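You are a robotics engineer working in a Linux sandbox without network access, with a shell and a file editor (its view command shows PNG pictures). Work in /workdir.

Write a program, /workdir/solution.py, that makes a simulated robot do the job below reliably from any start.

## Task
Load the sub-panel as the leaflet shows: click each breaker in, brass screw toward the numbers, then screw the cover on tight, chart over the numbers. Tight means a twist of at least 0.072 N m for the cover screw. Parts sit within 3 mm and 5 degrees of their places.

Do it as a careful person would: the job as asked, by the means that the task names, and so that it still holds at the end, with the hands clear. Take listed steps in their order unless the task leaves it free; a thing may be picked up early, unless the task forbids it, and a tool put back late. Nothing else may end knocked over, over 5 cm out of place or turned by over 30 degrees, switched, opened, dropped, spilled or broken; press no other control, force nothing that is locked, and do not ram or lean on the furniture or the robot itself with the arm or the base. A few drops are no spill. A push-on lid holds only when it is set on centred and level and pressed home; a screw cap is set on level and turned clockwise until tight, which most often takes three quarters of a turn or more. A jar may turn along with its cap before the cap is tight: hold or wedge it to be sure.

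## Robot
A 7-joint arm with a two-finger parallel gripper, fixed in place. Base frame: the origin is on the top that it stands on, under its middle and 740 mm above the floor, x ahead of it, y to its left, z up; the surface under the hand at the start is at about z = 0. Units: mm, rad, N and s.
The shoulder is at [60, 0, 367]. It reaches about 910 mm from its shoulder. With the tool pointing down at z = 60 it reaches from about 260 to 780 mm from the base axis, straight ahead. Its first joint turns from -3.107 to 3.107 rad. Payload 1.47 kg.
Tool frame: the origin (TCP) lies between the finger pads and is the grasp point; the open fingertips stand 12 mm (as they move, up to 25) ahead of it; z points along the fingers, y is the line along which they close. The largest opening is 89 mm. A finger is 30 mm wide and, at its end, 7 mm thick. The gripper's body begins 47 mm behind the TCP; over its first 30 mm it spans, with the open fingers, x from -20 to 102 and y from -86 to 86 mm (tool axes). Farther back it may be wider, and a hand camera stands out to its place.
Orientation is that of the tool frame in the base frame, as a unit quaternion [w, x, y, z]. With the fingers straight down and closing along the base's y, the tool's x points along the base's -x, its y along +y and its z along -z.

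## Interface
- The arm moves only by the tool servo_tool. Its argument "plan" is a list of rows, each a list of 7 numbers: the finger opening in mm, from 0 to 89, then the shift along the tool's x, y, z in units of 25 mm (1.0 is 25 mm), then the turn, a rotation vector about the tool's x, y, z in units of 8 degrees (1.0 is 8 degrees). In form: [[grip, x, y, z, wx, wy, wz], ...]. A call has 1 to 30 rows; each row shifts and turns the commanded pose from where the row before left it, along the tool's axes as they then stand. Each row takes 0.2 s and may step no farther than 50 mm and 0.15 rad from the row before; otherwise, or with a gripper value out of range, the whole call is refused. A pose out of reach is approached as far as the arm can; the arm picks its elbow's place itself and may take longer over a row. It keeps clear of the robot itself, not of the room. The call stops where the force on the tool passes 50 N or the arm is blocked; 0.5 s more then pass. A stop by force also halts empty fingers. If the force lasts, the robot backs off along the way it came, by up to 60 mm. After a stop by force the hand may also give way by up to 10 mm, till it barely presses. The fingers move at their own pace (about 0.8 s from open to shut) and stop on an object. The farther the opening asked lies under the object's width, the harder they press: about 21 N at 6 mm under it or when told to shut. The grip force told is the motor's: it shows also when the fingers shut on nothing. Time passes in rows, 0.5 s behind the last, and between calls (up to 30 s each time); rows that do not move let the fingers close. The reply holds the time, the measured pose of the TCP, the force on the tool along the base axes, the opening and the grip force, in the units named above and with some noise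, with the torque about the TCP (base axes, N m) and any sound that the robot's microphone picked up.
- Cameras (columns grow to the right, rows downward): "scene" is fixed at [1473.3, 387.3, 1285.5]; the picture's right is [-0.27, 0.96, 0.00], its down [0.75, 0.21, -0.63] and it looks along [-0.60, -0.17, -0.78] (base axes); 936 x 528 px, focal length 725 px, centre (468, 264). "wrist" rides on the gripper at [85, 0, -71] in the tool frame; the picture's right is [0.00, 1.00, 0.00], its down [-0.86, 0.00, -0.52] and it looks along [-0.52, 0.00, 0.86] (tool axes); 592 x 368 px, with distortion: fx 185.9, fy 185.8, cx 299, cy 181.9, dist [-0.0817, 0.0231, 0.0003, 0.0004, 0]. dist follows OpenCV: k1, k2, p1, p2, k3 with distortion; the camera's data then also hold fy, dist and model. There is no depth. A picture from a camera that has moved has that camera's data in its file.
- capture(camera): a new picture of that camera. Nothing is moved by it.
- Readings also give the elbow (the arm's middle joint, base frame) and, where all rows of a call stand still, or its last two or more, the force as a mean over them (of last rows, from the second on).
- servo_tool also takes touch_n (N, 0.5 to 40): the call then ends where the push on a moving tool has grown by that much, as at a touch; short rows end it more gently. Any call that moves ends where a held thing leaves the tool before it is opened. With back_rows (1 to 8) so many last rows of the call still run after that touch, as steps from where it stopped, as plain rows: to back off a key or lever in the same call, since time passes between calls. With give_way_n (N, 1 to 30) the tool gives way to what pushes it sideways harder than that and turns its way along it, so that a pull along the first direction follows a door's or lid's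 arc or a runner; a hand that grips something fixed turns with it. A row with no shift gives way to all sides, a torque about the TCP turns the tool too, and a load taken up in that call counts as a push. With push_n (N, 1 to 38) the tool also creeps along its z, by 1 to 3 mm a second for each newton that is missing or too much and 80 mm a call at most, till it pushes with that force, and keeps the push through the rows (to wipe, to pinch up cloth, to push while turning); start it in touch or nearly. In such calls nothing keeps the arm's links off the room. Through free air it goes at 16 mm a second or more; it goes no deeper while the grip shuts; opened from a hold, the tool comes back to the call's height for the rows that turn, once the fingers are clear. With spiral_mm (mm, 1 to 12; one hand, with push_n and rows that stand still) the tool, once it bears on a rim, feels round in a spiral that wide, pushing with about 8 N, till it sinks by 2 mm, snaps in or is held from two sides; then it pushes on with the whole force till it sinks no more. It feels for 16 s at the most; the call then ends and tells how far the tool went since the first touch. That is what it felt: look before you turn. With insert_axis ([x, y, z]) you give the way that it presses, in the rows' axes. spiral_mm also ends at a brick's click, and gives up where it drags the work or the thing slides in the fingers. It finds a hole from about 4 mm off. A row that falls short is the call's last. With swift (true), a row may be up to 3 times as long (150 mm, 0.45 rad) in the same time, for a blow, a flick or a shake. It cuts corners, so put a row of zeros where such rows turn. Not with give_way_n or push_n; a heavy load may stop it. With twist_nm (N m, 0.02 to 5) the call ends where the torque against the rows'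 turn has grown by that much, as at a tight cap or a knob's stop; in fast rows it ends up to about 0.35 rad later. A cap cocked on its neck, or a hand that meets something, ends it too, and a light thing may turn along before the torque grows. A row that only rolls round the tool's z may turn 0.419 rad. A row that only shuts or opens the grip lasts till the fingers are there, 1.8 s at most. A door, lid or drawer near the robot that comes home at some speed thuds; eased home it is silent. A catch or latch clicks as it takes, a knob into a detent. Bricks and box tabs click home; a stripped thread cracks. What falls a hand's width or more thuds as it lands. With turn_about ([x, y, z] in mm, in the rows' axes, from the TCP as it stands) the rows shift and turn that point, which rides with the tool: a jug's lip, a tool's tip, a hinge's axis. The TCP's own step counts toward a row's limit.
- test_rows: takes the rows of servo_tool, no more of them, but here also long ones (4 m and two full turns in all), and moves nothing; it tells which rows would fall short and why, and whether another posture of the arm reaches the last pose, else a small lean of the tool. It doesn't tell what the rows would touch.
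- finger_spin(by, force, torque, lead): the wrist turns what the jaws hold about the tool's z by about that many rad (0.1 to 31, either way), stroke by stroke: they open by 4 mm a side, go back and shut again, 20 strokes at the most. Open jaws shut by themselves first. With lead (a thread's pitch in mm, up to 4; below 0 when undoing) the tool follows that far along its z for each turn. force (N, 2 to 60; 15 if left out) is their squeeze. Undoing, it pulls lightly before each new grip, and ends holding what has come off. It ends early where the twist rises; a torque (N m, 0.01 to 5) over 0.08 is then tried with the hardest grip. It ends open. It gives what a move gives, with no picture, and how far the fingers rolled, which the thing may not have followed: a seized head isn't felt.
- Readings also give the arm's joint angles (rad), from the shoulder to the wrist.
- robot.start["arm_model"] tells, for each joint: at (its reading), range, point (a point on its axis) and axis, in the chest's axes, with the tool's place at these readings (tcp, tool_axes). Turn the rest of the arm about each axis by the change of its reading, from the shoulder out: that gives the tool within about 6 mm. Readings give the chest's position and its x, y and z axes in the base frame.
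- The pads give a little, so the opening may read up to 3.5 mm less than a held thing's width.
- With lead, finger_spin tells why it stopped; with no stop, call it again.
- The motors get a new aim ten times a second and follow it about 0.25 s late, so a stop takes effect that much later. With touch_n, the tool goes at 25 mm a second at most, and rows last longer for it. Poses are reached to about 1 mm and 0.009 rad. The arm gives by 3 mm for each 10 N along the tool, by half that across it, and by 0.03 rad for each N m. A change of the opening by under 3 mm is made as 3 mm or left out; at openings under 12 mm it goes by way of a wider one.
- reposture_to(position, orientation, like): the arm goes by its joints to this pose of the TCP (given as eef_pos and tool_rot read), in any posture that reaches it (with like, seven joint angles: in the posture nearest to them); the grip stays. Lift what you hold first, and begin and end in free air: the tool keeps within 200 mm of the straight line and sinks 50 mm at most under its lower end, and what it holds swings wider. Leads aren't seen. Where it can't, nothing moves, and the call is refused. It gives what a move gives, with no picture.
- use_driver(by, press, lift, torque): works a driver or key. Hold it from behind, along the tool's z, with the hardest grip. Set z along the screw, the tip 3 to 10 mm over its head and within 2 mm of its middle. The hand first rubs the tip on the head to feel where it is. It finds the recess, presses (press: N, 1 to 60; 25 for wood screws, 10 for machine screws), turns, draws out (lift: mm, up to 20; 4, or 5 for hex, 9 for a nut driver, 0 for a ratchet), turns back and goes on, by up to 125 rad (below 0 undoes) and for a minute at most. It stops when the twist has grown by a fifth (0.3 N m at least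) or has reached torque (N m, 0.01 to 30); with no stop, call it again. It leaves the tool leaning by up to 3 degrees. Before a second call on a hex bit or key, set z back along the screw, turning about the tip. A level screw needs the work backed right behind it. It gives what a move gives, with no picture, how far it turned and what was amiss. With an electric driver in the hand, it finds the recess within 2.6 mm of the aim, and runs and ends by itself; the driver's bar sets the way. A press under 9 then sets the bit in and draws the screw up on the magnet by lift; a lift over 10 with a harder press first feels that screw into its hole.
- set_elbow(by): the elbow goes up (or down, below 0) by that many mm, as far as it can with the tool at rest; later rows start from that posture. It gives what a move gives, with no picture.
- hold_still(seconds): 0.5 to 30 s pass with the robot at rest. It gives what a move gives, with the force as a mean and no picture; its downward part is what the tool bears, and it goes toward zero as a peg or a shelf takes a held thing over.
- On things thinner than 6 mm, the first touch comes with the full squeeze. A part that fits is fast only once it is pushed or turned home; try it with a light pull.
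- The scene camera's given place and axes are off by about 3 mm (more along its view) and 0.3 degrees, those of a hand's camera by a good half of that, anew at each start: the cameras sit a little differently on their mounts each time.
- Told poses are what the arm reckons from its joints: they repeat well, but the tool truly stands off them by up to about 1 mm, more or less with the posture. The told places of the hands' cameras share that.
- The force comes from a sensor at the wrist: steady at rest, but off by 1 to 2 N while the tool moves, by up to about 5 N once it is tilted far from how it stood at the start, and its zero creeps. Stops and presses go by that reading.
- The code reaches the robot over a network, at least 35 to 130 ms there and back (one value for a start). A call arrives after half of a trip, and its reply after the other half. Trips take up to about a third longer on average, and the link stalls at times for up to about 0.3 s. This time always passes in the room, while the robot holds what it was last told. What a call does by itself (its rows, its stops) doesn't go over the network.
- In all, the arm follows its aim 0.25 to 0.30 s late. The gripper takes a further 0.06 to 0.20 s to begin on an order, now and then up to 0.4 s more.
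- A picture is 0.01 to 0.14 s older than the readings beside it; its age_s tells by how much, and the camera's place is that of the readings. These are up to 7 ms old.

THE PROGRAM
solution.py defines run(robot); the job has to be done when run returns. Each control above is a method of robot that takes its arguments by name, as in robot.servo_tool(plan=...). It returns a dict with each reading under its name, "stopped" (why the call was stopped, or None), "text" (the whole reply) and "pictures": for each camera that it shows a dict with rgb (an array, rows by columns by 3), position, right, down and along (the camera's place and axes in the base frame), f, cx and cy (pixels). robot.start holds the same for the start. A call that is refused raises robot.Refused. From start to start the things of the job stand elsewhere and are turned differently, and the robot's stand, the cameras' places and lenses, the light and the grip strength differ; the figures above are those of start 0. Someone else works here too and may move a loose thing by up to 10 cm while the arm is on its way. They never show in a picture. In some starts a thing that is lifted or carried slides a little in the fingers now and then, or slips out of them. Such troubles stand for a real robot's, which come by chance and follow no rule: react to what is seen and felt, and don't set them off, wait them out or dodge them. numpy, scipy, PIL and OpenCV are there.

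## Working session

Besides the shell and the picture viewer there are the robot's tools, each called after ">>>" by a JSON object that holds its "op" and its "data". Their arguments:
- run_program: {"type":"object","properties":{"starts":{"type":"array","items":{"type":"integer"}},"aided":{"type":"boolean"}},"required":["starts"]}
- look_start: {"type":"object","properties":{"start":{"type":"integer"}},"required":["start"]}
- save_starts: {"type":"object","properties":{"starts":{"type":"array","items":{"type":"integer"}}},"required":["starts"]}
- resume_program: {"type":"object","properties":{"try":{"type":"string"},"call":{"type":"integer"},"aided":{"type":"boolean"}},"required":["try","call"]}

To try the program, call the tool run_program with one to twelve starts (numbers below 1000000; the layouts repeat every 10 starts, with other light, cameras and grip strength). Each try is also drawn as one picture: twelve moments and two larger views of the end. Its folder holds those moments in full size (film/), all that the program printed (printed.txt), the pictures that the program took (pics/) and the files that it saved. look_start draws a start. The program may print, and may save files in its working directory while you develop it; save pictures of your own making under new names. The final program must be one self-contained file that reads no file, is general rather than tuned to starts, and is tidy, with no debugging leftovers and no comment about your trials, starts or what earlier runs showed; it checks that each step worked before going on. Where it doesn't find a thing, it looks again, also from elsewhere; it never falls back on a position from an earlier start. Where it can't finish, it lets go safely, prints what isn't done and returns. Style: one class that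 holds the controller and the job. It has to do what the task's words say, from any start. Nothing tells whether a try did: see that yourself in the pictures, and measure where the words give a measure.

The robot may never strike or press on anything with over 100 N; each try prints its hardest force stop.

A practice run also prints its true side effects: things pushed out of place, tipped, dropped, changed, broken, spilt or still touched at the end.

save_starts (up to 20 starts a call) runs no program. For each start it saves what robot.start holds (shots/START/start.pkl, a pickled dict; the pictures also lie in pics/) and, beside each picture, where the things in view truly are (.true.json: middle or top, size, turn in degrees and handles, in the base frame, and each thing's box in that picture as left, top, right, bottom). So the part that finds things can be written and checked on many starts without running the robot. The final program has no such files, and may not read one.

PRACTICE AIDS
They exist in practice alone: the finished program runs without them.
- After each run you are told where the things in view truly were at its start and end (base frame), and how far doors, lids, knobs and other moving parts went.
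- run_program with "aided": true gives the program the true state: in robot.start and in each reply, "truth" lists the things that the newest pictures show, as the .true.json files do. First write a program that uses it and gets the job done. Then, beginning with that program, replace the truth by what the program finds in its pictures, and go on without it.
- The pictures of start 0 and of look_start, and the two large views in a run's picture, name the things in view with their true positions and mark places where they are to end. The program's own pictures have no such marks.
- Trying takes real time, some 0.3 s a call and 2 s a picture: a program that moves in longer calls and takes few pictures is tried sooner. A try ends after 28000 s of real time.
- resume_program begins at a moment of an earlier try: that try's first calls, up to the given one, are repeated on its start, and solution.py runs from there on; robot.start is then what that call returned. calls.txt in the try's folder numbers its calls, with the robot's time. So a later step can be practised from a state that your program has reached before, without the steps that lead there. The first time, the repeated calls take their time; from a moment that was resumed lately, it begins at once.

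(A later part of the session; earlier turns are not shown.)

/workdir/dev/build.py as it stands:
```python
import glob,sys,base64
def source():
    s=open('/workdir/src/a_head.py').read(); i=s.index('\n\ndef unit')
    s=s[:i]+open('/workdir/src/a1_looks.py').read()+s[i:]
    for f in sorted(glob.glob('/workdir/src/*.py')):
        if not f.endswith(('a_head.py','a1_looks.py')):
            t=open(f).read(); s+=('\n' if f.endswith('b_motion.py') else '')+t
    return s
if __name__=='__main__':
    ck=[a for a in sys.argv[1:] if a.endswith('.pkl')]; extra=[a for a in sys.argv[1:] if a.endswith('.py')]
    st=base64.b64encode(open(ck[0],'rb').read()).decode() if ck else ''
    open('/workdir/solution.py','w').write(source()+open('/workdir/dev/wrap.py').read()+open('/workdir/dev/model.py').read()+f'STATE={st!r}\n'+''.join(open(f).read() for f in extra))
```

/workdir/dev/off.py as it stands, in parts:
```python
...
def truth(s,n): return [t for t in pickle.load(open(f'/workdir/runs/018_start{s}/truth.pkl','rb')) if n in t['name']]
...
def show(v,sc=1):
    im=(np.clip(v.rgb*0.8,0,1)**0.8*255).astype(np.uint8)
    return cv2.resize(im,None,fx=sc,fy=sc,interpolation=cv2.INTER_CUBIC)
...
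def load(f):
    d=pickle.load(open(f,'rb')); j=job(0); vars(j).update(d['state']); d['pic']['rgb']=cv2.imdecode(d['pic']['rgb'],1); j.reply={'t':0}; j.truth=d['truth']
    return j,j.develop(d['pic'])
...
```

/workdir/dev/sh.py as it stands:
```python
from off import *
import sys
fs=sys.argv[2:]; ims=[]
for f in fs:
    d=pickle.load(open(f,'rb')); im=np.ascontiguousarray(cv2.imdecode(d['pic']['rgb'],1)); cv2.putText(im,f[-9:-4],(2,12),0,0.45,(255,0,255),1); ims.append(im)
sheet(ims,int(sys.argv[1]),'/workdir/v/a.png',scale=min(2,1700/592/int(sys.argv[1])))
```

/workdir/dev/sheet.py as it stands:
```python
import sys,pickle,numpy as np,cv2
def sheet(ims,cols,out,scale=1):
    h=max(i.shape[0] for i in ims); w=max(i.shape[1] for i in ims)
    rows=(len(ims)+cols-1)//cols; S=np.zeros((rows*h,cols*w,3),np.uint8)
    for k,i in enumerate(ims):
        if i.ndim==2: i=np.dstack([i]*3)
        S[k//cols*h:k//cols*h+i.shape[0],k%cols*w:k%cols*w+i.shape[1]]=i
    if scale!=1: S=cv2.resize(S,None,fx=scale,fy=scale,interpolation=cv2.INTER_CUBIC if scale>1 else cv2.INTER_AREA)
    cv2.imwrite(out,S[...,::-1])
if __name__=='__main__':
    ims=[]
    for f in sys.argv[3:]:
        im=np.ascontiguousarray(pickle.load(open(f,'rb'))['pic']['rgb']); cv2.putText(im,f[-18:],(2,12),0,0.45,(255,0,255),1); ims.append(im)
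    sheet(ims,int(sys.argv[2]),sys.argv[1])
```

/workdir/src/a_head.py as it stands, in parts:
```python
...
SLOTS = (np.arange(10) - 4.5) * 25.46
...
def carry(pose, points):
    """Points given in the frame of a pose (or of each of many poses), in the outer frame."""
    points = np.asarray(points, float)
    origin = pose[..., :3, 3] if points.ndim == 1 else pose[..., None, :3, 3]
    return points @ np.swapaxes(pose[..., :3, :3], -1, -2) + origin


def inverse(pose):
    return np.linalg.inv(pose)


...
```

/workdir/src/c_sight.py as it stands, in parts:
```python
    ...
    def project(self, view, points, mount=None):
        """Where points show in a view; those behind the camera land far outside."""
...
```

```bash
cd /workdir/dev; R=../runs/031_start54; ./py sh.py 3 $R/v0632.pkl $R/v0683.pkl $R/v0692.pkl $R/v0707.pkl $R/v0738.pkl $R/v0741.pkl; grep -A14 "^699 " $R/trace.txt | cut -c1-260;  awk '$1>=704' $R/log.txt | grep -v "^7[0-9][0-9] " | cut -c1-150 | head -30
```

```text
699 servo_tool {'plan': (1, [0.2, 0.4, -0.5], 0.0)} t=1081.3 eef_pos=[658.8, 201.8, 109.1] ft_force=[0.8, -1.4, -1.3] torque=[0.23, 0.12, -0.01] opening=42.2
700 servo_tool {'plan': (16, [0.1, 0.1, 23.0], 0.0), 'touch_n': 4} t=1085.3 eef_pos=[659.0, 201.4, 88.9] ft_force=[0.6, -2.5, 0.5] torque=[0.22, 0.17, 0.0] opening=42.2 stopped=stopped in row 16: the force on the tool changed by as much as was asked; the comma
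701 servo_tool {'plan': (8, [0.0, 0.0, 0.0], 0.0), 'push_n': 28.0, 'insert_axis': [0.0, 0.0, 1.0]} t=1087.5 eef_pos=[659.8, 201.9, 86.6] ft_force=[-13.2, -9.0, 27.8] torque=[0.21, 0.66, -0.04] opening=42.2 heard=snap
702 servo_tool {'plan': (4, [0.0, 0.0, 0.0], 0.0), 'push_n': 2.0, 'insert_axis': [0.0, 0.0, 1.0]} t=1088.9 eef_pos=[658.6, 201.5, 86.6] ft_force=[0.4, -4.4, -1.5] torque=[0.34, -0.07, 0.01] opening=42.2
703 servo_tool {'plan': (1, [0.0, 0.0, 0.0], 56.0)} t=1089.9 eef_pos=[658.9, 202.5, 86.6] ft_force=[0.8, -1.5, -0.1] torque=[0.24, 0.11, 0.0] opening=56.4
704 servo_tool {'plan': (5, [-0.0, -0.0, -70.0], 56.0)} t=1091.5 eef_pos=[659.6, 202.0, 156.6] ft_force=[1.0, -1.2, -0.5] torque=[0.19, 0.15, -0.01] opening=56.4
705 reposture_to {} t=1093.8 eef_pos=[695.9, 379.9, 202.8] ft_force=[1.0, -2.2, 0.5] torque=[0.31, 0.13, 0.05] opening=56.4
706 hold_still {'seconds': 0.5} t=1094.9 eef_pos=[695.9, 379.9, 202.8] ft_force=[1.0, -2.2, 0.5] torque=[0.3, 0.13, 0.05] opening=56.4
707 capture {'camera': 'wrist'}
708 reposture_to {} t=1098.5 eef_pos=[640.6, 435.8, 122.7] ft_force=[1.1, -1.7, -0.5] torque=[0.24, 0.11, 0.08] opening=56.4
709 hold_still {'seconds': 0.5} t=1099.5 eef_pos=[640.6, 436.0, 122.8] ft_force=[0.8, -1.4, -0.5] torque=[0.2, 0.08, 0.07] opening=56.4
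710 capture {'camera': 'wrist'}
711 servo_tool {'plan': (1, [0.0, 0.0, 0.0], 89.0)} t=1101.5 eef_pos=[640.3, 436.0, 122.6] ft_force=[1.1, -1.9, -0.6] torque=[0.27, 0.1, 0.09] opening=88.7
712 reposture_to {} t=1103.6 eef_pos=[672.3, 486.1, 63.0] ft_force=[1.4, -2.6, 0.1] torque=[0.35, 0.17, 0.22] opening=88.7
713 servo_tool {'plan': (3, [0.0, 0.0, 27.0], 89.0), 'touch_n': 5} t=1105.3 eef_pos=[681.9, 494.9, 40.9] ft_force=[1.0, -2.9, -0.6] torque=[0.42, 0.07, 0.21] opening=88.7
801 t1227 laid [ 1.16 -0.63 15.75] stopped in row 6: the force on the tool changed by as much as was asked; the commanded pose now lies on the row's l
809 t1242 cover 0.43 [-1.41  4.26 -2.63] [581.73 108.83 101.07] [-0.43 -7.61]
809 t1242 SETBACK the cover is not where it was
830 t1265 again 0.77 [ 0.57 -0.04  0.  ]
830 t1265 again 0.88 [ 1.85 -2.11 -4.2 ]
830 t1265 breakers 0 of 0
836 t1277 cover 0.96 [-0.66 -0.08 -0.47] [584.51 107.61  96.72] [  0.12 -11.42]
836 t1277 panel 0.84 [-0.13 -0.27] [  0.05 -18.12  29.03   0.1  -13.03  28.42]
841 t1286 slide [149.   0.   0.] [ 0.21 -0.   -0.98] [-12.57  13.05 -29.03] 21.8
847 t1293 slid None [ 1.1 -1.9  1.1] [0.16 0.16 0.07]
855 t1304 cover 0.97 [-0.45  0.78 -2.18] [572.56 119.37  93.7 ] [ 3.66 -7.86]
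855 t1304 panel 0.82 [ 0.04 -0.07] [-0.84  5.9  35.21 -0.09 -3.39 16.18]
860 t1313 slide [149.   0.   0.] [ 0.  0. -1.] [  4.69  -3.67 -35.21] 21.8
863 t1317 slid None [ 0.7 -2.  -1.1] [0.23 0.14 0.15]
871 t1333 cover 0.98 [ 0.04 -0.74 -0.8 ] [574.57 118.57  93.35] [ 3.71 -7.58]
871 t1333 panel 0.82 [ 0.06 -0.2 ] [ 0.06 -0.23 35.    0.69 -0.79 15.71]
876 t1342 slide [-149.   -0.   -0.] [ 0. -0. -1.] [ -1.04   0.09 -15.71] 21.8
879 t1345 slid None [ 1.9 -1.5 -0.6] [0.25 0.12 0.  ]
887 t1354 cover 0.98 [-0.49 -1.21 -0.44] [574.43 117.29  92.94] [ 3.63 -7.66]
887 t1354 panel 0.83 [ 0.18 -0.12] [-1.09 -1.61 34.39 -0.49 -0.81 15.49]
892 t1362 slide [149.   0.   0.] [ 0. -0. -1.] [ -0.32   1.92 -34.39] 21.8
894 t1364 slid None [ 0.8 -1.8 -0.4] [0.28 0.13 0.08]
902 t1376 cover 0.99 [-1.21  2.75 -1.87] [571.53 120.32  90.53] [ 7.8  -0.09]
902 t1376 lift [ 27.12 -65.     3.12] [-0.17  0.   -0.98]
909 t1387 gripped [-0.57  0.26  0.1 ] 85.7
911 t1390 carry True 10.0 10 0.0 0.81 132.17
915 t1396 laid [-0.15  0.38  3.53] stopped in row 13: the force on the tool changed by as much as was asked; the commanded pose now lies on the row's 
923 t1408 cover 0.96 [ 1.26 -0.34 -1.07] [586.28 107.78  89.65] [ 1.57 11.17]
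923 t1408 panel 0.86 [-0.07  0.44] [  1.24 -17.18  25.74   1.35 -16.24  17.56]
928 t1418 slide [149.   0.   0.] [ 0. -0. -1.] [-12.75  11.58 -25.74] 21.8
```

View /workdir/v/a.png

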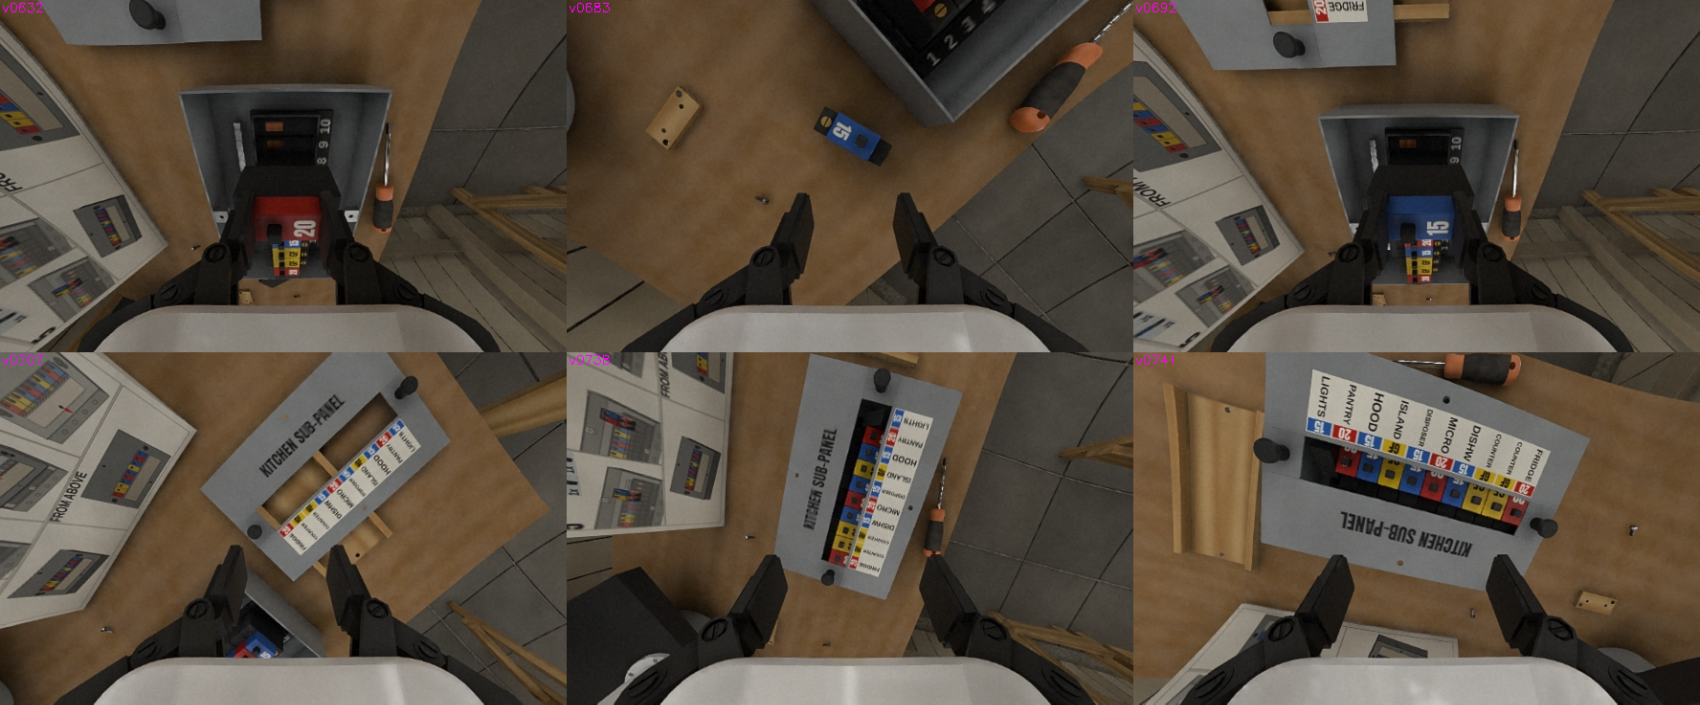

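```bash
cd /workdir/dev; R=../runs/031_start54; grep -A14 "^720 " $R/trace.txt | cut -c1-230; cat > /tmp/a.py <<'E'
from off import *
ims=[]
for f in ['0707','0710','0738','0741','0809','0836']:
    j,v=load(f'/workdir/runs/031_start54/v{f}.pkl')
    p=j.project(v,carry(j.panel.pose,[SLOTS[9],0,70])); x,y=np.int32(p); im=show(v); im=cv2.copyMakeBorder(im,80,80,80,80,0)
    c=im[max(y+30,0):y+130,max(x+30,0):x+130]
    ims.append(cv2.resize((255*(c/255)**0.7).astype(np.uint8),(500,500),interpolation=cv2.INTER_CUBIC) if c.size else np.zeros((500,500,3),np.uint8))
    print(f,[ (t['name'][:8],t['centre'],t['tilt'],t['yaw']) for t in j.truth['things' ] if 'fift' in t['name']] if isinstance(j.truth,dict) and 'things' in j.truth else j.truth and [ (t['name'][:8],t['centre'],t['tilt'],t['yaw']) for t in (j.truth if isinstance(j.truth,list) else sum([x if isinstance(x,list) else x['things'] for x in j.truth.values()],[])) if 'fift' in t['name']])
sheet(ims,3,'/workdir/v/a.png')
E
./py /tmp/a.py
```

```text
720 servo_tool {'plan': (1, [0.0, 0.0, 0.0], 89.0)} t=1112.5 eef_pos=[688.6, 501.4, 24.3] ft_force=[1.0, -2.4, -0.2] torque=[0.34, 0.1, 0.19] opening=88.7
721 servo_tool {'plan': (1, [0.0, 0.0, 0.0], 0.0)} t=1114.2 eef_pos=[688.3, 500.4, 24.6] ft_force=[-0.3, -3.3, 0.9] torque=[0.53, 0.14, 0.32] opening=85.7
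722 servo_tool {'plan': (4, [12.4, -0.1, -21.7], 0.0)} t=1116.4 eef_pos=[688.4, 500.8, 49.5] ft_force=[1.0, -2.4, -4.6] torque=[0.47, 0.36, 0.18] opening=85.7
723 servo_tool {'plan': (1, [6.0, -0.0, -10.4], 0.0)} t=1118.3 eef_pos=[688.8, 500.9, 61.0] ft_force=[1.3, -2.7, -4.2] torque=[0.49, 0.15, 0.19] opening=85.7
724 reposture_to {} t=1119.6 eef_pos=[648.3, 488.1, 83.7] ft_force=[1.5, -2.2, -4.9] torque=[0.54, 0.4, 0.16] opening=85.7
725 reposture_to {} t=1121.1 eef_pos=[542.8, 435.4, 75.2] ft_force=[1.5, -2.0, -4.8] torque=[0.58, 0.29, 0.17] opening=85.7
726 reposture_to {} t=1123.0 eef_pos=[492.3, 374.4, 77.2] ft_force=[2.6, -1.1, -3.3] torque=[0.37, 0.22, 0.31] opening=85.7
727 reposture_to {} t=1124.8 eef_pos=[476.6, 293.3, 89.9] ft_force=[1.3, -2.3, -5.5] torque=[0.48, 0.39, 0.18] opening=85.7
728 reposture_to {} t=1126.2 eef_pos=[488.1, 197.6, 105.8] ft_force=[1.6, -1.7, -4.4] torque=[0.45, 0.15, 0.31] opening=85.7 heard=pop
729 reposture_to {} t=1127.2 eef_pos=[496.1, 154.7, 112.6] ft_force=[1.0, -2.5, -5.0] torque=[0.48, 0.35, 0.24] opening=85.7
730 servo_tool {'plan': (2, [-6.4, -1.6, 11.2], 0.0)} t=1128.2 eef_pos=[496.1, 154.2, 99.7] ft_force=[1.5, -2.1, -4.1] torque=[0.51, 0.22, 0.29] opening=85.7
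731 servo_tool {'plan': (1, [0.2, -0.4, -0.2], 0.0)} t=1129.0 eef_pos=[495.7, 154.8, 100.2] ft_force=[1.4, -1.9, -4.5] torque=[0.48, 0.28, 0.27] opening=85.7
732 servo_tool {'plan': (13, [-12.9, -3.2, 22.4], 0.0), 'touch_n': 6} t=1131.3 eef_pos=[496.3, 154.8, 88.5] ft_force=[0.9, -1.9, -2.8] torque=[0.41, 0.17, 0.23] opening=85.7 stopped=stopped in row 9: the force on the tool changed 
733 servo_tool {'plan': (1, [0.0, 0.0, 0.0], 89.0)} t=1132.6 eef_pos=[496.3, 154.8, 88.4] ft_force=[1.3, -2.0, -0.6] torque=[0.3, 0.11, 0.19] opening=88.7
734 servo_tool {'plan': (3, [0.0, -0.0, -45.0], 89.0)} t=1134.0 eef_pos=[476.7, 142.6, 127.3] ft_force=[1.0, -2.1, -0.6] torque=[0.3, 0.07, 0.18] opening=88.7
0707 [('fifteen ', [583.0, 128.0, 53.0], 0, 44.0), ('fifteen ', [546.0, 93.0, 53.0], 0, 44.0), ('fifteen ', [656.0, 198.0, 53.0], 0, 44.0), ('fifteen ', [620.0, 163.0, 53.0], 0, 44.0)]
0710 [('fifteen ', [583.0, 128.0, 53.0], 0, 44.0), ('fifteen ', [546.0, 93.0, 53.0], 0, 44.0), ('fifteen ', [656.0, 198.0, 53.0], 0, 44.0), ('fifteen ', [620.0, 163.0, 53.0], 0, 44.0)]
0738 [('fifteen ', [583.0, 128.0, 53.0], 0, 44.0), ('fifteen ', [546.0, 92.0, 53.0], 0, 44.0), ('fifteen ', [672.0, 182.0, 67.0], 36, 43.0), ('fifteen ', [620.0, 163.0, 53.0], 0, 44.0)]
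0741 [('fifteen ', [583.0, 128.0, 53.0], 0, 44.0), ('fifteen ', [546.0, 92.0, 53.0], 0, 44.0), ('fifteen ', [672.0, 182.0, 67.0], 36, 43.0), ('fifteen ', [620.0, 163.0, 53.0], 0, 44.0)]
0809 [('fifteen ', [583.0, 128.0, 53.0], 0, 44.0), ('fifteen ', [546.0, 92.0, 53.0], 0, 44.0), ('fifteen ', [677.0, 177.0, 68.0], 48, 44.0), ('fifteen ', [620.0, 163.0, 53.0], 0, 44.0)]
0836 [('fifteen ', [583.0, 128.0, 53.0], 0, 44.0), ('fifteen ', [546.0, 92.0, 53.0], 0, 44.0), ('fifteen ', [677.0, 177.0, 68.0], 48, 44.0), ('fifteen ', [620.0, 163.0, 53.0], 0, 44.0)]
```

View /workdir/v/a.png

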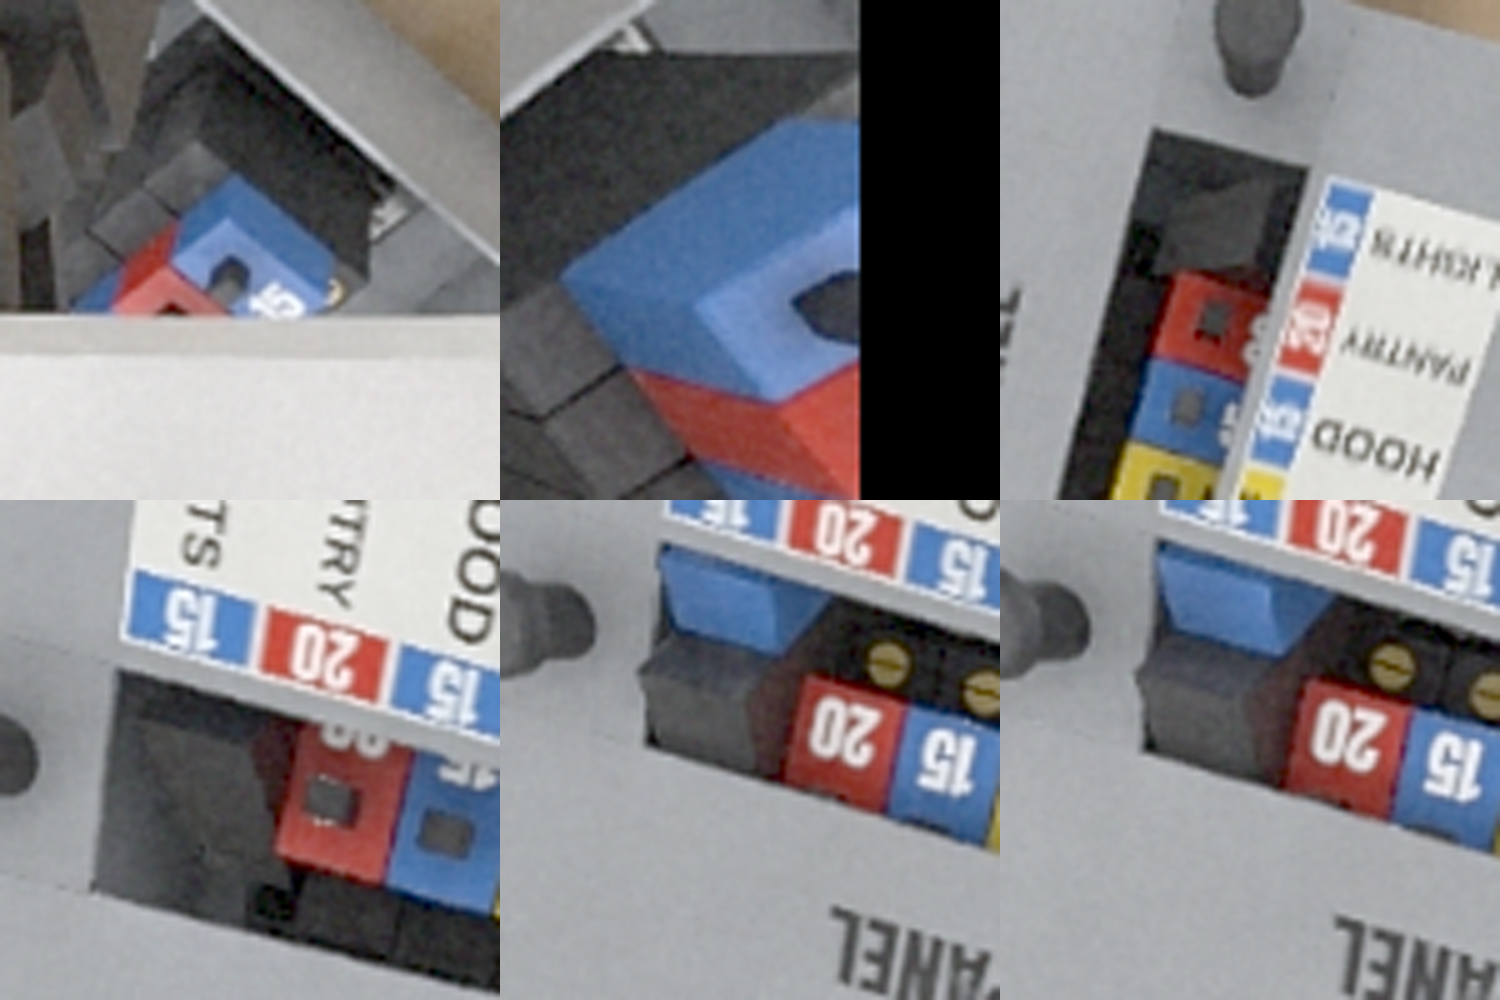

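```bash
cd /workdir/dev; grep -l "heard=pop" ../runs/0[23]*/trace.txt; cat ../runs/031*/trace.txt | grep -o "heard=[a-z, ]*" | sed 's/ stopped//' | sort | uniq -c; R=../runs/031_start51; sed -n '/stage 11/,$p' $R/log.txt | cut -c1-130 | grep -v carry | head -48
```

```text
../runs/021_start32/trace.txt
../runs/021_start35/trace.txt
../runs/021_start39/trace.txt
../runs/023_start32/trace.txt
../runs/023_start35/trace.txt
../runs/023_start38/trace.txt
../runs/024_start42/trace.txt
../runs/024_start46/trace.txt
../runs/024_start47/trace.txt
../runs/031_start50/trace.txt
../runs/031_start51/trace.txt
../runs/031_start52/trace.txt
../runs/031_start53/trace.txt
../runs/031_start54/trace.txt
../runs/031_start55/trace.txt
../runs/031_start56/trace.txt
../runs/031_start57/trace.txt
../runs/031_start59/trace.txt
     13 heard=pop
      4 heard=pop, pop
      1 heard=pop, pop, pop, pop
      1 heard=pop, pop, pop, pop, pop, pop
    107 heard=snap
      5 heard=snap, snap
      1 heard=snap, snap, snap
      1 heard=thud
698 t1140 CHECKPOINT 698 stage 11
704 t1152 cover 0.99 [0.23 1.2  0.71] [740.77 463.51  17.63] [0.04 0.08]
704 t1152 lift [ 6.1  65.    6.57] [-0.5   0.   -0.87]
710 t1165 gripped [ 0.3  -2.34 -7.22] 85.9
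718 t1181 laid [0.88 0.09 0.43] stopped in row 13: the force on the tool changed by as much as was asked; the commanded pose now l
726 t1193 cover 0.97 [0.35 1.35 0.15] [565.03 133.63  79.8 ] [-0.32 -7.17]
726 t1193 panel 0.87 [ 0.35 -0.08] [ 0.92 17.47 10.98  0.94 14.06 12.62]
731 t1203 slide [149.   0.   0.] [ 0. -0. -1.] [ 11.63 -13.07 -10.98] 21.7
737 t1210 slid None [0.  0.5 0.4] [ 0.04  0.06 -0.01]
745 t1222 cover 0.99 [0.31 6.42 1.28] [571.49 126.54  80.23] [-0.41 -6.01]
745 t1222 panel 0.87 [0.15 0.19] [ 0.21 -1.33 11.17  0.58 13.31 13.29]
750 t1231 slide [-149.   -0.   -0.] [ 0. -0. -1.] [  8.95  -9.87 -13.29] 21.7
756 t1239 slid None [0.3 0.4 4.4] [-0.08 -0.11  0.01]
764 t1251 cover 0.98 [ 0.34  0.42 -3.3 ] [575.54 121.85  77.07] [-3.27  0.08]
764 t1251 panel 0.79 [-0.19 -0.56] [-0.08  0.57  0.56  0.41  0.17 17.59]
769 t1260 slide [149.   0.   0.] [ 0. -0. -1.] [ 0.45 -0.35 -0.56] 21.7
775 t1266 slid None [ 0.7 -1.   2.4] [0.05 0.12 0.02]
783 t1278 cover 0.98 [-0.04 -0.12  0.1 ] [576.02 121.59  77.08] [-3.26  0.08]
783 t1278 panel 0.8 [-0.06 -0.07] [ 0.15 -0.34  0.6   0.63  0.18 17.56]
788 t1287 slide [149.   0.   0.] [ 0. -0. -1.] [-0.34  0.14 -0.6 ] 21.7
790 t1289 slid None [-0.2  0.5  0.8] [ 0.04  0.12 -0.03]
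798 t1300 cover 0.98 [ 0.01 -0.38  0.07] [576.3  121.34  77.15] [-3.23  0.06]
798 t1300 panel 0.86 [ 0.04 -0.08] [ 0.12 -1.13  0.75  0.6   0.37 17.54]
803 t1310 slide [149.   0.   0.] [ 0. -0. -1.] [-0.88  0.71 -0.75] 21.7
808 t1316 slid None [-0.1  0.4  0.5] [-0.09 -0.06 -0.04]
816 t1327 cover 0.99 [0.36 0.66 0.67] [576.22 122.23  77.21] [-3.28  0.05]
816 t1327 panel 0.85 [0.04 0.26] [ 0.65 -0.2   0.67  1.14  0.31 17.75]
821 t1336 slide [-149.   -0.   -0.] [ 0.  0. -1.] [ -0.59  -1.02 -17.75] 21.7
823 t1338 slid None [1.  1.  0.6] [ 0.02  0.02 -0.01]
831 t1352 cover 0.98 [-0.03  0.03 -0.34] [575.66 121.32  77.07] [-3.26  0.09]
831 t1352 panel 0.78 [ 0.04 -0.06] [-0.42 -0.28  0.58  0.06 -0.   17.56]
836 t1362 slide [149.   0.   0.] [ 0. -0. -1.] [ 0.1   0.49 -0.58] 21.7
839 t1364 slid None [0.8 0.2 0.2] [-0.09 -0.07  0.01]
847 t1376 cover 0.98 [ 0.14 -0.18 -0.1 ] [576.08 121.89  76.96] [-3.28  0.07]
847 t1376 panel 0.75 [-0.04 -0.08] [ 0.31 -0.09  0.42  0.8   0.2  17.49]
852 t1384 slide [-149.   -0.   -0.] [ 0.  0. -1.] [ -0.43  -0.71 -17.49] 21.7
854 t1386 slid None [0.6 1.3 0.5] [-0.01  0.   -0.05]
862 t1400 cover 0.98 [-0.17 -0.37 -0.41] [575.37 121.06  77.23] [-3.27  0.09]
862 t1400 panel 0.8 [0.11 0.15] [-0.88 -0.07  0.72 -0.4  -0.29 17.74]
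867 t1409 slide [-149.   -0.   -0.] [ 0.  0. -1.] [  0.07   0.49 -17.74] 21.7
870 t1412 slid None [ 0.4 -0.2  0.3] [0.04 0.04 0.03]
878 t1426 cover 0.98 [ 0.11 -0.1  -0.6 ] [575.73 121.64  77.01] [-3.26  0.1 ]
878 t1426 panel 0.78 [-0.1  -0.12] [-0.11  0.1   0.52  0.37  0.08 17.5 ]
883 t1436 slide [149.   0.   0.] [ 0. -0. -1.] [ 0.15  0.   -0.52] 21.7
885 t1438 slid None [0.8 0.7 0.5] [-0.09 -0.07  0.  ]
893 t1449 cover 0.98 [ 0.07 -0.38  0.13] [576.06 121.43  77.13] [-3.28  0.05]
893 t1449 panel 0.79 [-0.04  0.03] [ 0.01 -0.86  0.59  0.5   0.21 17.68]
898 t1458 slide [149.   0.   0.] [ 0. -0. -1.] [-0.61  0.6  -0.59] 21.7
```

```bash
cd /workdir/dev; for s in 50 52 53 55 56 57 58 59; do R=../runs/031_start$s; echo == $s;  sed -n '/stage 11/,/stage 12/p' $R/log.txt | cut -c1-130 | grep  " panel\| laid\|SETB" | cut -c1-110 | sed 's/stopped in row.*//' | head -12; done
```

```text
== 50
670 t1050 laid [ 0.1  -0.28  0.4 ] 
678 t1061 panel 0.89 [ 0.25 -0.04] [ 0.09 13.87 11.5   0.1  15.06 11.21]
697 t1091 panel 0.91 [ 0.12 -0.08] [-0.42 17.26 11.61  0.05  0.39 11.57]
716 t1119 panel 0.89 [-0.05 -0.08] [-0.4  -0.44 11.69 -0.37  3.7  11.54]
735 t1149 panel 0.88 [-0.04  0.03] [-0.95 -1.21  0.14 -0.94  1.27 -0.08]
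750 t1173 panel 0.79 [-0.03 -0.18] [ 0.29 -0.66  0.21  0.29  0.28 -0.25]
== 52
501 t763 SETBACK the cover is not where it was
546 t831 laid [ 0.76 -0.93 -0.68] 
554 t841 panel 0.74 [0.17 1.03] [ -6.48 -13.72  19.32  -6.48 -15.66  19.39]
569 t866 panel 0.74 [-0.19 -1.61] [  5.89 -12.17  19.02   6.53   7.12  15.74]
585 t890 panel 0.82 [0.06 0.25] [-1.94 -0.52 16.97 -1.86 -3.75 10.94]
602 t915 panel 0.85 [0.14 0.36] [-0.16 -1.67 11.43 -0.16 -1.06 11.38]
622 t942 panel 0.86 [-0.22 -0.17] [-0.07 -2.39  0.22 -0.04  1.46 -0.03]
637 t964 panel 0.83 [0.19 0.19] [ 0.19 -0.67  0.07  0.2   1.19 -0.23]
653 t986 panel 0.74 [-0.08 -0.27] [-0.32 -0.65  0.22 -0.32 -0.9  -0.43]
668 t1009 panel 0.89 [0.01 0.25] [-0.01 -0.56  0.13 -0.01 -0.44 -0.15]
== 53
603 t930 laid [-0.25 -0.57  0.12] 
611 t941 panel 0.86 [-0.03 -0.93] [  1.36 -15.59  19.23   1.36 -14.93  18.64]
630 t971 panel 0.91 [0.07 0.2 ] [  1.05   1.4   10.49   2.21 -18.27  27.9 ]
649 t1002 panel 0.82 [-0.19  0.13] [-1.39  0.88  0.69 -1.38 -1.02 -0.18]
664 t1026 panel 0.78 [0.15 0.17] [-0.14  0.95  0.59 -0.14  0.28 -0.33]
680 t1051 panel 0.9 [-0.05  0.14] [0.2  0.45 0.4  0.2  0.34 0.12]
== 55
567 t890 laid [ 0.77  0.   -0.32] 
575 t902 panel 0.81 [-0.02 -0.12] [  1.44 -15.96  18.83   1.44 -15.43  18.46]
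594 t931 panel 0.92 [0.15 0.2 ] [ -0.02   0.2   19.19   0.62 -19.4   19.05]
613 t962 panel 0.89 [0.07 0.23] [-1.36 -1.71 18.41 -0.83  1.19  0.78]
632 t992 panel 0.87 [-0.06 -0.18] [ 1.2  -0.27  0.55  1.21 -0.51 -0.16]
651 t1020 panel 0.86 [0.05 0.16] [ 1.03 -0.45  0.06  1.03  0.44 -0.15]
666 t1045 panel 0.9 [-0.21  0.17] [0.38 1.07 0.22 0.38 0.35 0.05]
685 t1074 panel 0.91 [0.13 0.04] [ 0.39  0.65  0.34  0.39 -0.12 -0.01]
== 56
515 t823 SETBACK the fingers met something
554 t878 SETBACK the fingers met something
601 t943 laid [ 0.73 -0.09  0.8 ] 
609 t958 panel 0.9 [0.11 1.34] [ 0.93 13.62 11.38  0.94 11.94 11.5 ]
624 t983 panel 0.89 [ 0.07 -0.12] [ 0.7   0.43 11.93  0.99 13.42 11.98]
640 t1010 panel 0.9 [-0.15 -0.51] [ 0.26  2.4  12.44  0.28 -0.66 11.02]
660 t1039 panel 0.91 [-0.14 -0.11] [1.5  1.22 0.2  1.5  0.21 0.35]
677 t1067 panel 0.89 [0.18 0.14] [-0.09  0.43  0.03 -0.09  0.17  0.2 ]
== 57
512 t845 laid [-0.11  0.46 -0.06] 
520 t857 panel 0.86 [-0.1   0.35] [-1.24 16.36 10.92 -1.24 16.06 11.35]
539 t885 panel 0.91 [-0.16 -0.19] [-0.08 -0.04 11.37  0.48 18.3  12.01]
558 t916 panel 0.88 [-0.07  0.01] [-0.14  2.74 11.24 -0.13  0.88 11.8 ]
576 t944 panel 0.72 [ 0.08 -0.69] [-0.28 -0.15 -0.39 -0.28  0.22  0.34]
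== 58
== 59
653 t1079 SETBACK the cover is not where it was
691 t1138 SETBACK the arm was stopped: 
739 t1212 laid [-0.3  -0.77  0.09] 
747 t1226 panel 0.79 [0.17 0.51] [ 0.21 13.01 11.14  0.21 13.54 11.43]
767 t1258 panel 0.86 [-0.21  0.03] [-1.17 14.58 12.01 -0.83  0.32 11.23]
782 t1284 panel 0.9 [-0.1  -0.19] [ 0.93 -1.05 11.85  0.98  4.1  11.21]
802 t1312 panel 0.88 [ 0.15 -0.05] [-0.28 -0.1   0.21 -0.27 -1.15  0.02]
817 t1336 panel 0.75 [ 0.16 -0.05] [-0.12 -0.28  0.25 -0.12 -0.89 -0.45]
832 t1358 panel 0.89 [-0.15 -0.33] [ 0.01 -0.06  0.6   0.01  0.04  0.  ]
```

```bash
cd /workdir/dev; grep -B1 "heard=pop" ../runs/031*/trace.txt | sed 's/..\/runs\/031_start//; s/.trace.txt//; s/torque=[^]]*]//; s/stopped=.*//' | cut -c1-200 | grep -v "^--" | head -44
```

```text
50-725 servo_tool {'plan': (1, [-0.3, 1.3, -0.9], 0.0)} t=1132.0 eef_pos=[497.2, -14.9, 107.3] ft_force=[3.9, -3.7, 0.4]  opening=21.8
50:726 servo_tool {'plan': (1, [-0.4, 1.2, -1.3], 0.0)} t=1132.8 eef_pos=[496.3, -13.5, 108.7] ft_force=[3.5, -3.4, 0.3]  opening=21.8 heard=pop, pop, pop, pop
51-122 servo_tool {'plan': (1, [0.8, -0.6, 0.6], 0.0)} t=208.0 eef_pos=[515.1, 62.3, 108.5] ft_force=[2.1, 3.2, 0.3]  opening=41.9
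51:123 servo_tool {'plan': (1, [0.7, -0.3, 0.1], 0.0)} t=208.9 eef_pos=[513.6, 58.9, 107.1] ft_force=[1.2, 0.8, -0.5]  opening=41.9 heard=pop
51-297 servo_tool {'plan': (1, [0.7, -0.3, -0.3], 0.0)} t=490.6 eef_pos=[568.9, 115.7, 107.6] ft_force=[3.5, 1.9, -1.7]  opening=41.9
51:298 servo_tool {'plan': (1, [1.0, -0.4, -0.3], 0.0)} t=491.4 eef_pos=[568.2, 114.9, 108.1] ft_force=[2.5, 3.1, -0.9]  opening=41.9 heard=pop, pop
51-479 servo_tool {'plan': (1, [0.5, -0.5, 0.0], 0.0)} t=797.2 eef_pos=[623.0, 169.2, 109.0] ft_force=[2.3, 3.0, 0.1]  opening=41.9
51:480 servo_tool {'plan': (1, [0.5, -0.4, 0.0], 0.0)} t=798.1 eef_pos=[622.7, 168.6, 108.7] ft_force=[2.0, 4.0, -1.1]  opening=41.9 heard=pop
51:481 servo_tool {'plan': (16, [0.1, -0.0, 23.0], 0.0), 'touch_n': 4} t=801.4 eef_pos=[622.6, 168.3, 94.8] ft_force=[1.5, 2.7, -0.2]  opening=41.9 heard=pop 
51-692 servo_tool {'plan': (1, [1.1, -0.1, 0.3], 0.0)} t=1129.2 eef_pos=[660.1, 205.9, 108.9] ft_force=[3.3, 3.5, -0.3]  opening=41.9
51:693 servo_tool {'plan': (1, [0.9, -0.1, 0.3], 0.0)} t=1130.1 eef_pos=[659.2, 205.1, 109.2] ft_force=[2.9, 4.3, -0.5]  opening=41.9 heard=pop
52-612 servo_tool {'plan': (1, [-0.3, -1.4, -0.2], 0.0)} t=927.3 eef_pos=[524.5, -36.5, 108.8] ft_force=[-7.0, -0.6, 0.4]  opening=21.6
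52:613 servo_tool {'plan': (1, [-0.2, -1.4, -0.2], 0.0)} t=928.1 eef_pos=[528.1, -36.4, 109.0] ft_force=[-4.6, -0.2, 0.5]  opening=21.6 heard=pop, pop, pop, pop, pop, pop
53-239 servo_tool {'plan': (1, [0.6, -0.5, -0.5], 0.0)} t=366.0 eef_pos=[580.4, -4.9, 108.0] ft_force=[1.9, 3.0, -1.0]  opening=41.9
53:240 servo_tool {'plan': (1, [0.3, -0.3, -0.5], 0.0)} t=366.8 eef_pos=[580.0, -5.5, 108.4] ft_force=[1.8, 2.9, -2.0]  opening=41.9 heard=pop
53-325 servo_tool {'plan': (1, [3.0, 0.1, 4.0], 0.0)} t=502.9 eef_pos=[615.8, 30.6, 109.7] ft_force=[1.8, 1.1, -1.5]  opening=41.9
53:326 servo_tool {'plan': (1, [-0.1, -0.2, 0.3], 0.0)} t=503.7 eef_pos=[615.7, 30.5, 109.2] ft_force=[0.9, 2.1, -1.4]  opening=41.9 heard=pop
53-638 servo_tool {'plan': (1, [0.7, 0.6, -1.0], 0.0)} t=983.8 eef_pos=[502.9, -87.5, 124.9] ft_force=[1.7, 2.4, -0.7]  opening=21.6
53:639 servo_tool {'plan': (1, [0.5, -0.6, -0.1], 0.0)} t=984.6 eef_pos=[502.8, -89.3, 124.8] ft_force=[0.8, 1.4, -0.5]  opening=21.6 heard=pop, pop
54-727 reposture_to {} t=1124.8 eef_pos=[476.6, 293.3, 89.9] ft_force=[1.3, -2.3, -5.5]  opening=85.7
54:728 reposture_to {} t=1126.2 eef_pos=[488.1, 197.6, 105.8] ft_force=[1.6, -1.7, -4.4]  opening=85.7 heard=pop
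54-908 servo_tool {'plan': (1, [0.0, 0.0, 0.0], 89.0)} t=1385.0 eef_pos=[636.5, 92.9, 97.2] ft_force=[0.4, -1.6, 0.1]  opening=88.7
54:909 servo_tool {'plan': (1, [0.0, 0.0, 0.0], 0.0)} t=1386.7 eef_pos=[636.5, 93.9, 97.3] ft_force=[2.3, 0.0, 0.2]  opening=85.7 heard=pop, pop
55-455 servo_tool {'plan': (1, [1.1, -0.3, 0.3], 0.0)} t=704.2 eef_pos=[652.0, 66.1, 109.9] ft_force=[3.2, 2.8, -0.6]  opening=42.0
55:456 servo_tool {'plan': (1, [0.8, -0.1, 0.4], 0.0)} t=705.0 eef_pos=[651.7, 65.3, 109.6] ft_force=[3.3, 3.3, -0.6]  opening=42.0 heard=pop
56-229 servo_tool {'plan': (1, [0.6, -0.4, 0.5], 0.0)} t=355.3 eef_pos=[596.7, 24.3, 108.0] ft_force=[2.2, 1.8, -0.8]  opening=42.0
56:230 servo_tool {'plan': (1, [0.7, 0.1, -0.5], 0.0)} t=356.1 eef_pos=[595.9, 23.6, 108.6] ft_force=[3.2, 2.6, -1.5]  opening=42.0 heard=pop
56-341 servo_tool {'plan': (1, [0.6, -0.1, -0.4], 0.0)} t=526.5 eef_pos=[633.9, 59.5, 107.9] ft_force=[2.8, 3.1, -2.9]  opening=42.0
56:342 servo_tool {'plan': (1, [0.4, -0.1, -0.2], 0.0)} t=527.4 eef_pos=[633.7, 59.3, 108.9] ft_force=[4.2, 3.0, -2.1]  opening=42.0 heard=pop
56-388 servo_tool {'plan': (1, [0.5, 0.2, 0.4], 0.0)} t=603.6 eef_pos=[652.8, 76.5, 109.6] ft_force=[2.6, 1.7, -0.9]  opening=42.0
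56:389 servo_tool {'plan': (16, [-0.1, 0.2, 23.0], 0.0), 'touch_n': 4} t=605.0 eef_pos=[652.3, 76.1, 107.7] ft_force=[-0.3, 0.1, -1.3]  opening=42.0 heard=pop 
57-336 servo_tool {'plan': (1, [0.5, -0.5, 1.4], 0.0)} t=550.7 eef_pos=[650.1, 75.4, 108.5] ft_force=[1.4, 2.3, 0.4]  opening=42.0
57:337 servo_tool {'plan': (1, [0.5, 0.0, -0.4], 0.0)} t=551.5 eef_pos=[649.5, 74.9, 108.2] ft_force=[2.0, 2.2, -0.5]  opening=42.0 heard=pop
59-401 servo_tool {'plan': (1, [0.3, -0.3, 0.4], 0.0)} t=660.6 eef_pos=[564.9, 117.7, 108.8] ft_force=[2.5, 1.4, -0.8]  opening=42.0
59:402 servo_tool {'plan': (1, [0.1, 0.6, -0.1], 0.0)} t=661.5 eef_pos=[564.3, 118.1, 108.8] ft_force=[1.6, 1.5, -1.0]  opening=42.0 heard=pop
59-790 servo_tool {'plan': (1, [-0.6, 0.3, 0.0], 0.0)} t=1297.3 eef_pos=[427.1, -15.4, 107.7] ft_force=[1.7, -2.4, -0.1]  opening=21.7
59:791 servo_tool {'plan': (1, [0.6, -1.8, -0.8], 0.0)} t=1298.2 eef_pos=[426.6, -14.5, 108.5] ft_force=[3.8, -4.0, 0.1]  opening=21.7 heard=pop, pop
```

```bash
cd /workdir/dev; for s in 50 51 52 53 55 56 57 59; do echo -n "$s: "; grep "heard=" ../runs/031_start$s/trace.txt | sed 's/^\([0-9]*\) .*heard=\([a-z, ]*\).*/\1:\2/; s/ stopped//; s/snap/S/g; s/, //g' | tr '\n' ' '; echo; done; cat ../runs/031_start53/printed.txt | head -20; cat > /tmp/a.py <<'E'
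from off import *
def things(j):
    t=j.truth
    if isinstance(t,dict): t=t.get('things') or sum([x if isinstance(x,list) else x['things'] for x in t.values()],[])
    return t or []
for s,lo,hi in ((50,660,800),(51,110,180),(53,230,300),(52,590,700)):
  for f in sorted(glob.glob(f'/workdir/runs/031_start{s}/v*.pkl')):
    if lo<int(f[-8:-4])<hi:
        d=pickle.load(open(f,'rb')); j=SimpleNamespace(truth=d['truth']); P=d['state']['panel'].pose
        r=sorted((round(carry(inverse(P),t['centre'])[0]),t['centre'][2],t['tilt'],t['foot_top_z'][0]) for t in things(j) if 'breaker' in t['name'] and t['centre'][2]>45)
        print(s,f[-8:-4],' '.join(f'{a[1]:.0f}/{a[3]:.0f}/{a[2]}' for a in r))
print(things(j)[:4])
E
./py /tmp/a.py
```

```text
50: 114:S 153:S 211:S 235:S 277:S 324:S 375:S 476:S 557:S 629:S 726:poppoppoppop 727:SS 
51: 74:S 123:pop 126:S 203:S 253:S 298:poppop 299:SS 300:S 348:S 395:S 480:pop 481:pop 482:SSS 522:S 693:pop 694:S 695:S 
52: 53:S 102:S 152:S 179:S 224:S 273:S 324:S 367:S 434:S 473:S 613:poppoppoppoppoppop 614:SS 
53: 75:S 125:S 213:S 240:pop 242:S 243:S 286:S 326:pop 327:S 328:S 375:S 457:S 508:S 558:S 639:poppop 640:S 642:S 
55: 83:S 131:S 176:S 226:S 272:S 316:S 378:S 456:pop 457:S 458:S 497:S 542:S 1325:thud 
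56: 78:S 102:S 149:S 190:S 230:pop 232:SS 280:S 342:pop 344:SS 389:pop 390:S 391:S 438:S 501:S 
57: 83:S 107:S 129:S 154:S 193:S 242:S 293:S 337:pop 340:S 341:S 424:S 467:S 
59: 73:S 118:S 179:S 226:S 271:S 333:S 402:pop 403:S 404:S 462:S 548:S 625:S 791:poppop 792:S 794:S 
The sub-panel is loaded and its cover is screwed on tight.
filled 10 calls 1240
50 0675 53/16/0 53/16/0 53/16/0 53/16/0 53/16/0 53/16/0 53/16/0 53/16/0 53/16/0 53/16/0
50 0678 53/16/0 53/16/0 53/16/0 53/16/0 53/16/0 53/16/0 53/16/0 53/16/0 53/16/0 53/16/0
50 0694 53/16/0 53/16/0 53/16/0 53/16/0 53/16/0 53/16/0 53/16/0 53/16/0 53/16/0 53/16/0
50 0697 53/16/0 53/16/0 53/16/0 53/16/0 53/16/0 53/16/0 53/16/0 53/16/0 53/16/0 53/16/0
50 0713 53/16/0 53/16/0 53/16/0 53/16/0 53/16/0 53/16/0 53/16/0 53/16/0 53/16/0 53/16/0
50 0716 53/16/0 53/16/0 53/16/0 53/16/0 53/16/0 53/16/0 53/16/0 53/16/0 53/16/0 53/16/0
50 0732 54/17/0 54/17/0 53/16/0 52/16/0 53/16/0 53/16/0 53/16/0 53/16/0 53/16/0 53/16/0
50 0735 54/17/0 54/17/0 53/16/0 52/16/0 53/16/0 53/16/0 53/16/0 53/16/0 53/16/0 53/16/0
50 0747 54/17/0 54/17/0 53/16/0 52/16/0 53/16/0 53/16/0 53/16/0 53/16/0 53/16/0 53/16/0
50 0750 54/17/0 54/17/0 53/16/0 52/16/0 53/16/0 53/16/0 53/16/0 53/16/0 53/16/0 53/16/0
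50 0756 54/17/0 54/17/0 53/16/0 52/16/0 53/16/0 53/16/0 53/16/0 53/16/0 53/16/0 53/16/0
50 0759 54/17/0 54/17/0 53/16/0 52/16/0 53/16/0 53/16/0 53/16/0 53/16/0 53/16/0 53/16/0
50 0762 54/17/0 54/17/0 53/16/0 52/16/0 53/16/0 53/16/0 53/16/0 53/16/0 53/16/0 53/16/0
50 0765 54/17/0 54/17/0 53/16/0 52/16/0 53/16/0 53/16/0 53/16/0 53/16/0 53/16/0 53/16/0
50 0768 54/17/0 54/17/0 53/16/0 52/16/0 53/16/0 53/16/0 53/16/0 53/16/0 53/16/0 53/16/0
50 0772 54/17/0 54/17/0 53/16/0 52/16/0 53/16/0 53/16/0 53/16/0 53/16/0 53/16/0 53/16/0
50 0776 54/17/0 54/17/0 53/16/0 52/16/0 53/16/0 53/16/0 53/16/0 53/16/0 53/16/0 53/16/0
50 0779 54/17/0 54/17/0 53/16/0 52/16/0 53/16/0 53/16/0 53/16/0 53/16/0 53/16/0 53/16/0
50 0783 54/17/0 54/17/0 53/16/0 52/16/0 53/16/0 53/16/0 53/16/0 53/16/0 53/16/0 53/16/0
51 0116 53/16/0 143/107/0
51 0133 54/17/0 53/16/0
51 0148 61/24/0 54/17/0 53/16/0
51 0156 54/17/0 53/16/0
51 0170 54/17/0 53/16/0
51 0173 54/17/0 53/16/0
51 0176 54/17/0 53/16/0
51 0179 54/17/0 53/16/0
53 0233 53/16/0 53/16/0 53/16/0 144/107/0
53 0249 53/16/0 53/16/0 53/16/0 53/16/0
53 0259 60/23/0 53/16/0 53/16/0 53/16/0 53/16/0
53 0267 53/16/0 53/16/0 53/16/0 53/16/0
53 0277 53/16/0 53/16/0 53/16/0 53/16/0 144/107/0
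53 0292 53/16/0 53/16/0 53/16/0 53/16/0 53/16/0
52 0599 53/16/0 53/16/0 53/16/0 53/16/0 53/16/0 53/16/0 53/16/0 53/16/0 53/16/0 53/16/0
52 0602 53/16/0 53/16/0 53/16/0 53/16/0 53/16/0 53/16/0 53/16/0 53/16/0 53/16/0 53/16/0
52 0619 53/16/0 53/16/0 53/16/0 53/16/0 53/16/0 53/16/0 54/17/1 54/17/1 54/16/2 54/16/2
52 0622 53/16/0 53/16/0 53/16/0 53/16/0 53/16/0 53/16/0 54/17/1 54/17/1 54/16/2 54/16/2
52 0634 53/16/0 53/16/0 53/16/0 53/16/0 53/16/0 53/16/0 54/17/0 54/17/0 54/17/0 54/17/0
52 0637 53/16/0 53/16/0 53/16/0 53/16/0 53/16/0 53/16/0 54/17/0 54/17/0 54/17/0 54/17/0
52 0650 53/16/0 53/16/0 53/16/0 53/16/0 53/16/0 53/16/0 54/17/0 54/17/0 54/17/0 54/17/0
52 0653 53/16/0 53/16/0 53/16/0 53/16/0 53/16/0 53/16/0 54/17/0 54/17/0 54/17/0 54/17/0
52 0665 53/16/0 53/16/0 53/16/0 53/16/0 53/16/0 53/16/0 54/17/0 54/17/0 54/17/0 54/17/0
52 0668 53/16/0 53/16/0 53/16/0 53/16/0 53/16/0 53/16/0 54/17/0 54/17/0 54/17/0 54/17/0
52 0673 53/16/0 53/16/0 53/16/0 53/16/0 53/16/0 53/16/0 54/17/0 54/17/0 54/17/0 54/17/0
52 0676 53/16/0 53/16/0 53/16/0 53/16/0 53/16/0 53/16/0 54/17/0 54/17/0 54/17/0 54/17/0
52 0679 53/16/0 53/16/0 53/16/0 53/16/0 53/16/0 53/16/0 54/17/0 54/17/0 54/17/0 54/17/0
52 0682 53/16/0 53/16/0 53/16/0 53/16/0 53/16/0 53/16/0 54/17/0 54/17/0 54/17/0 54/17/0
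52 0686 53/16/0 53/16/0 53/16/0 53/16/0 53/16/0 53/16/0 54/17/0 54/17/0 54/17/0 54/17/0
52 0691 53/16/0 53/16/0 53/16/0 53/16/0 53/16/0 53/16/0 54/17/0 54/17/0 54/17/0 54/17/0
52 0695 53/16/0 53/16/0 53/16/0 53/16/0 53/16/0 53/16/0 54/17/0 54/17/0 54/17/0 54/17/0
[{'name': 'grey sub-panel', 'centre': [534.0, -184.0, 33.0], 'size': [330.0, 210.0, 66.0], 'yaw': 95.0, 'tilt': 0, 'foot_top_z': [0.0, 66.0]}, {'name': 'sub-panel cover', 'centre': [535.0, -184.0, 79.0], 'size': [336.0, 216.0, 26.0], 'yaw': 95.0, 'tilt': 0, 'foot_top_z': [66.0, 92.0]}, {'name': 'twenty amp breaker', 'centre': [536.0, -197.0, 53.0], 'size': [25.0, 75.0, 73.0], 'yaw': 95.0, 'tilt': 0, 'foot_top_z': [16.0, 89.0]}, {'name': 'ground fault breaker', 'centre': [540.0, -247.0, 53.0], 'size': [25.0, 75.0, 73.0], 'yaw': 95.0, 'tilt': 0, 'foot_top_z': [16.0, 89.0]}]
```

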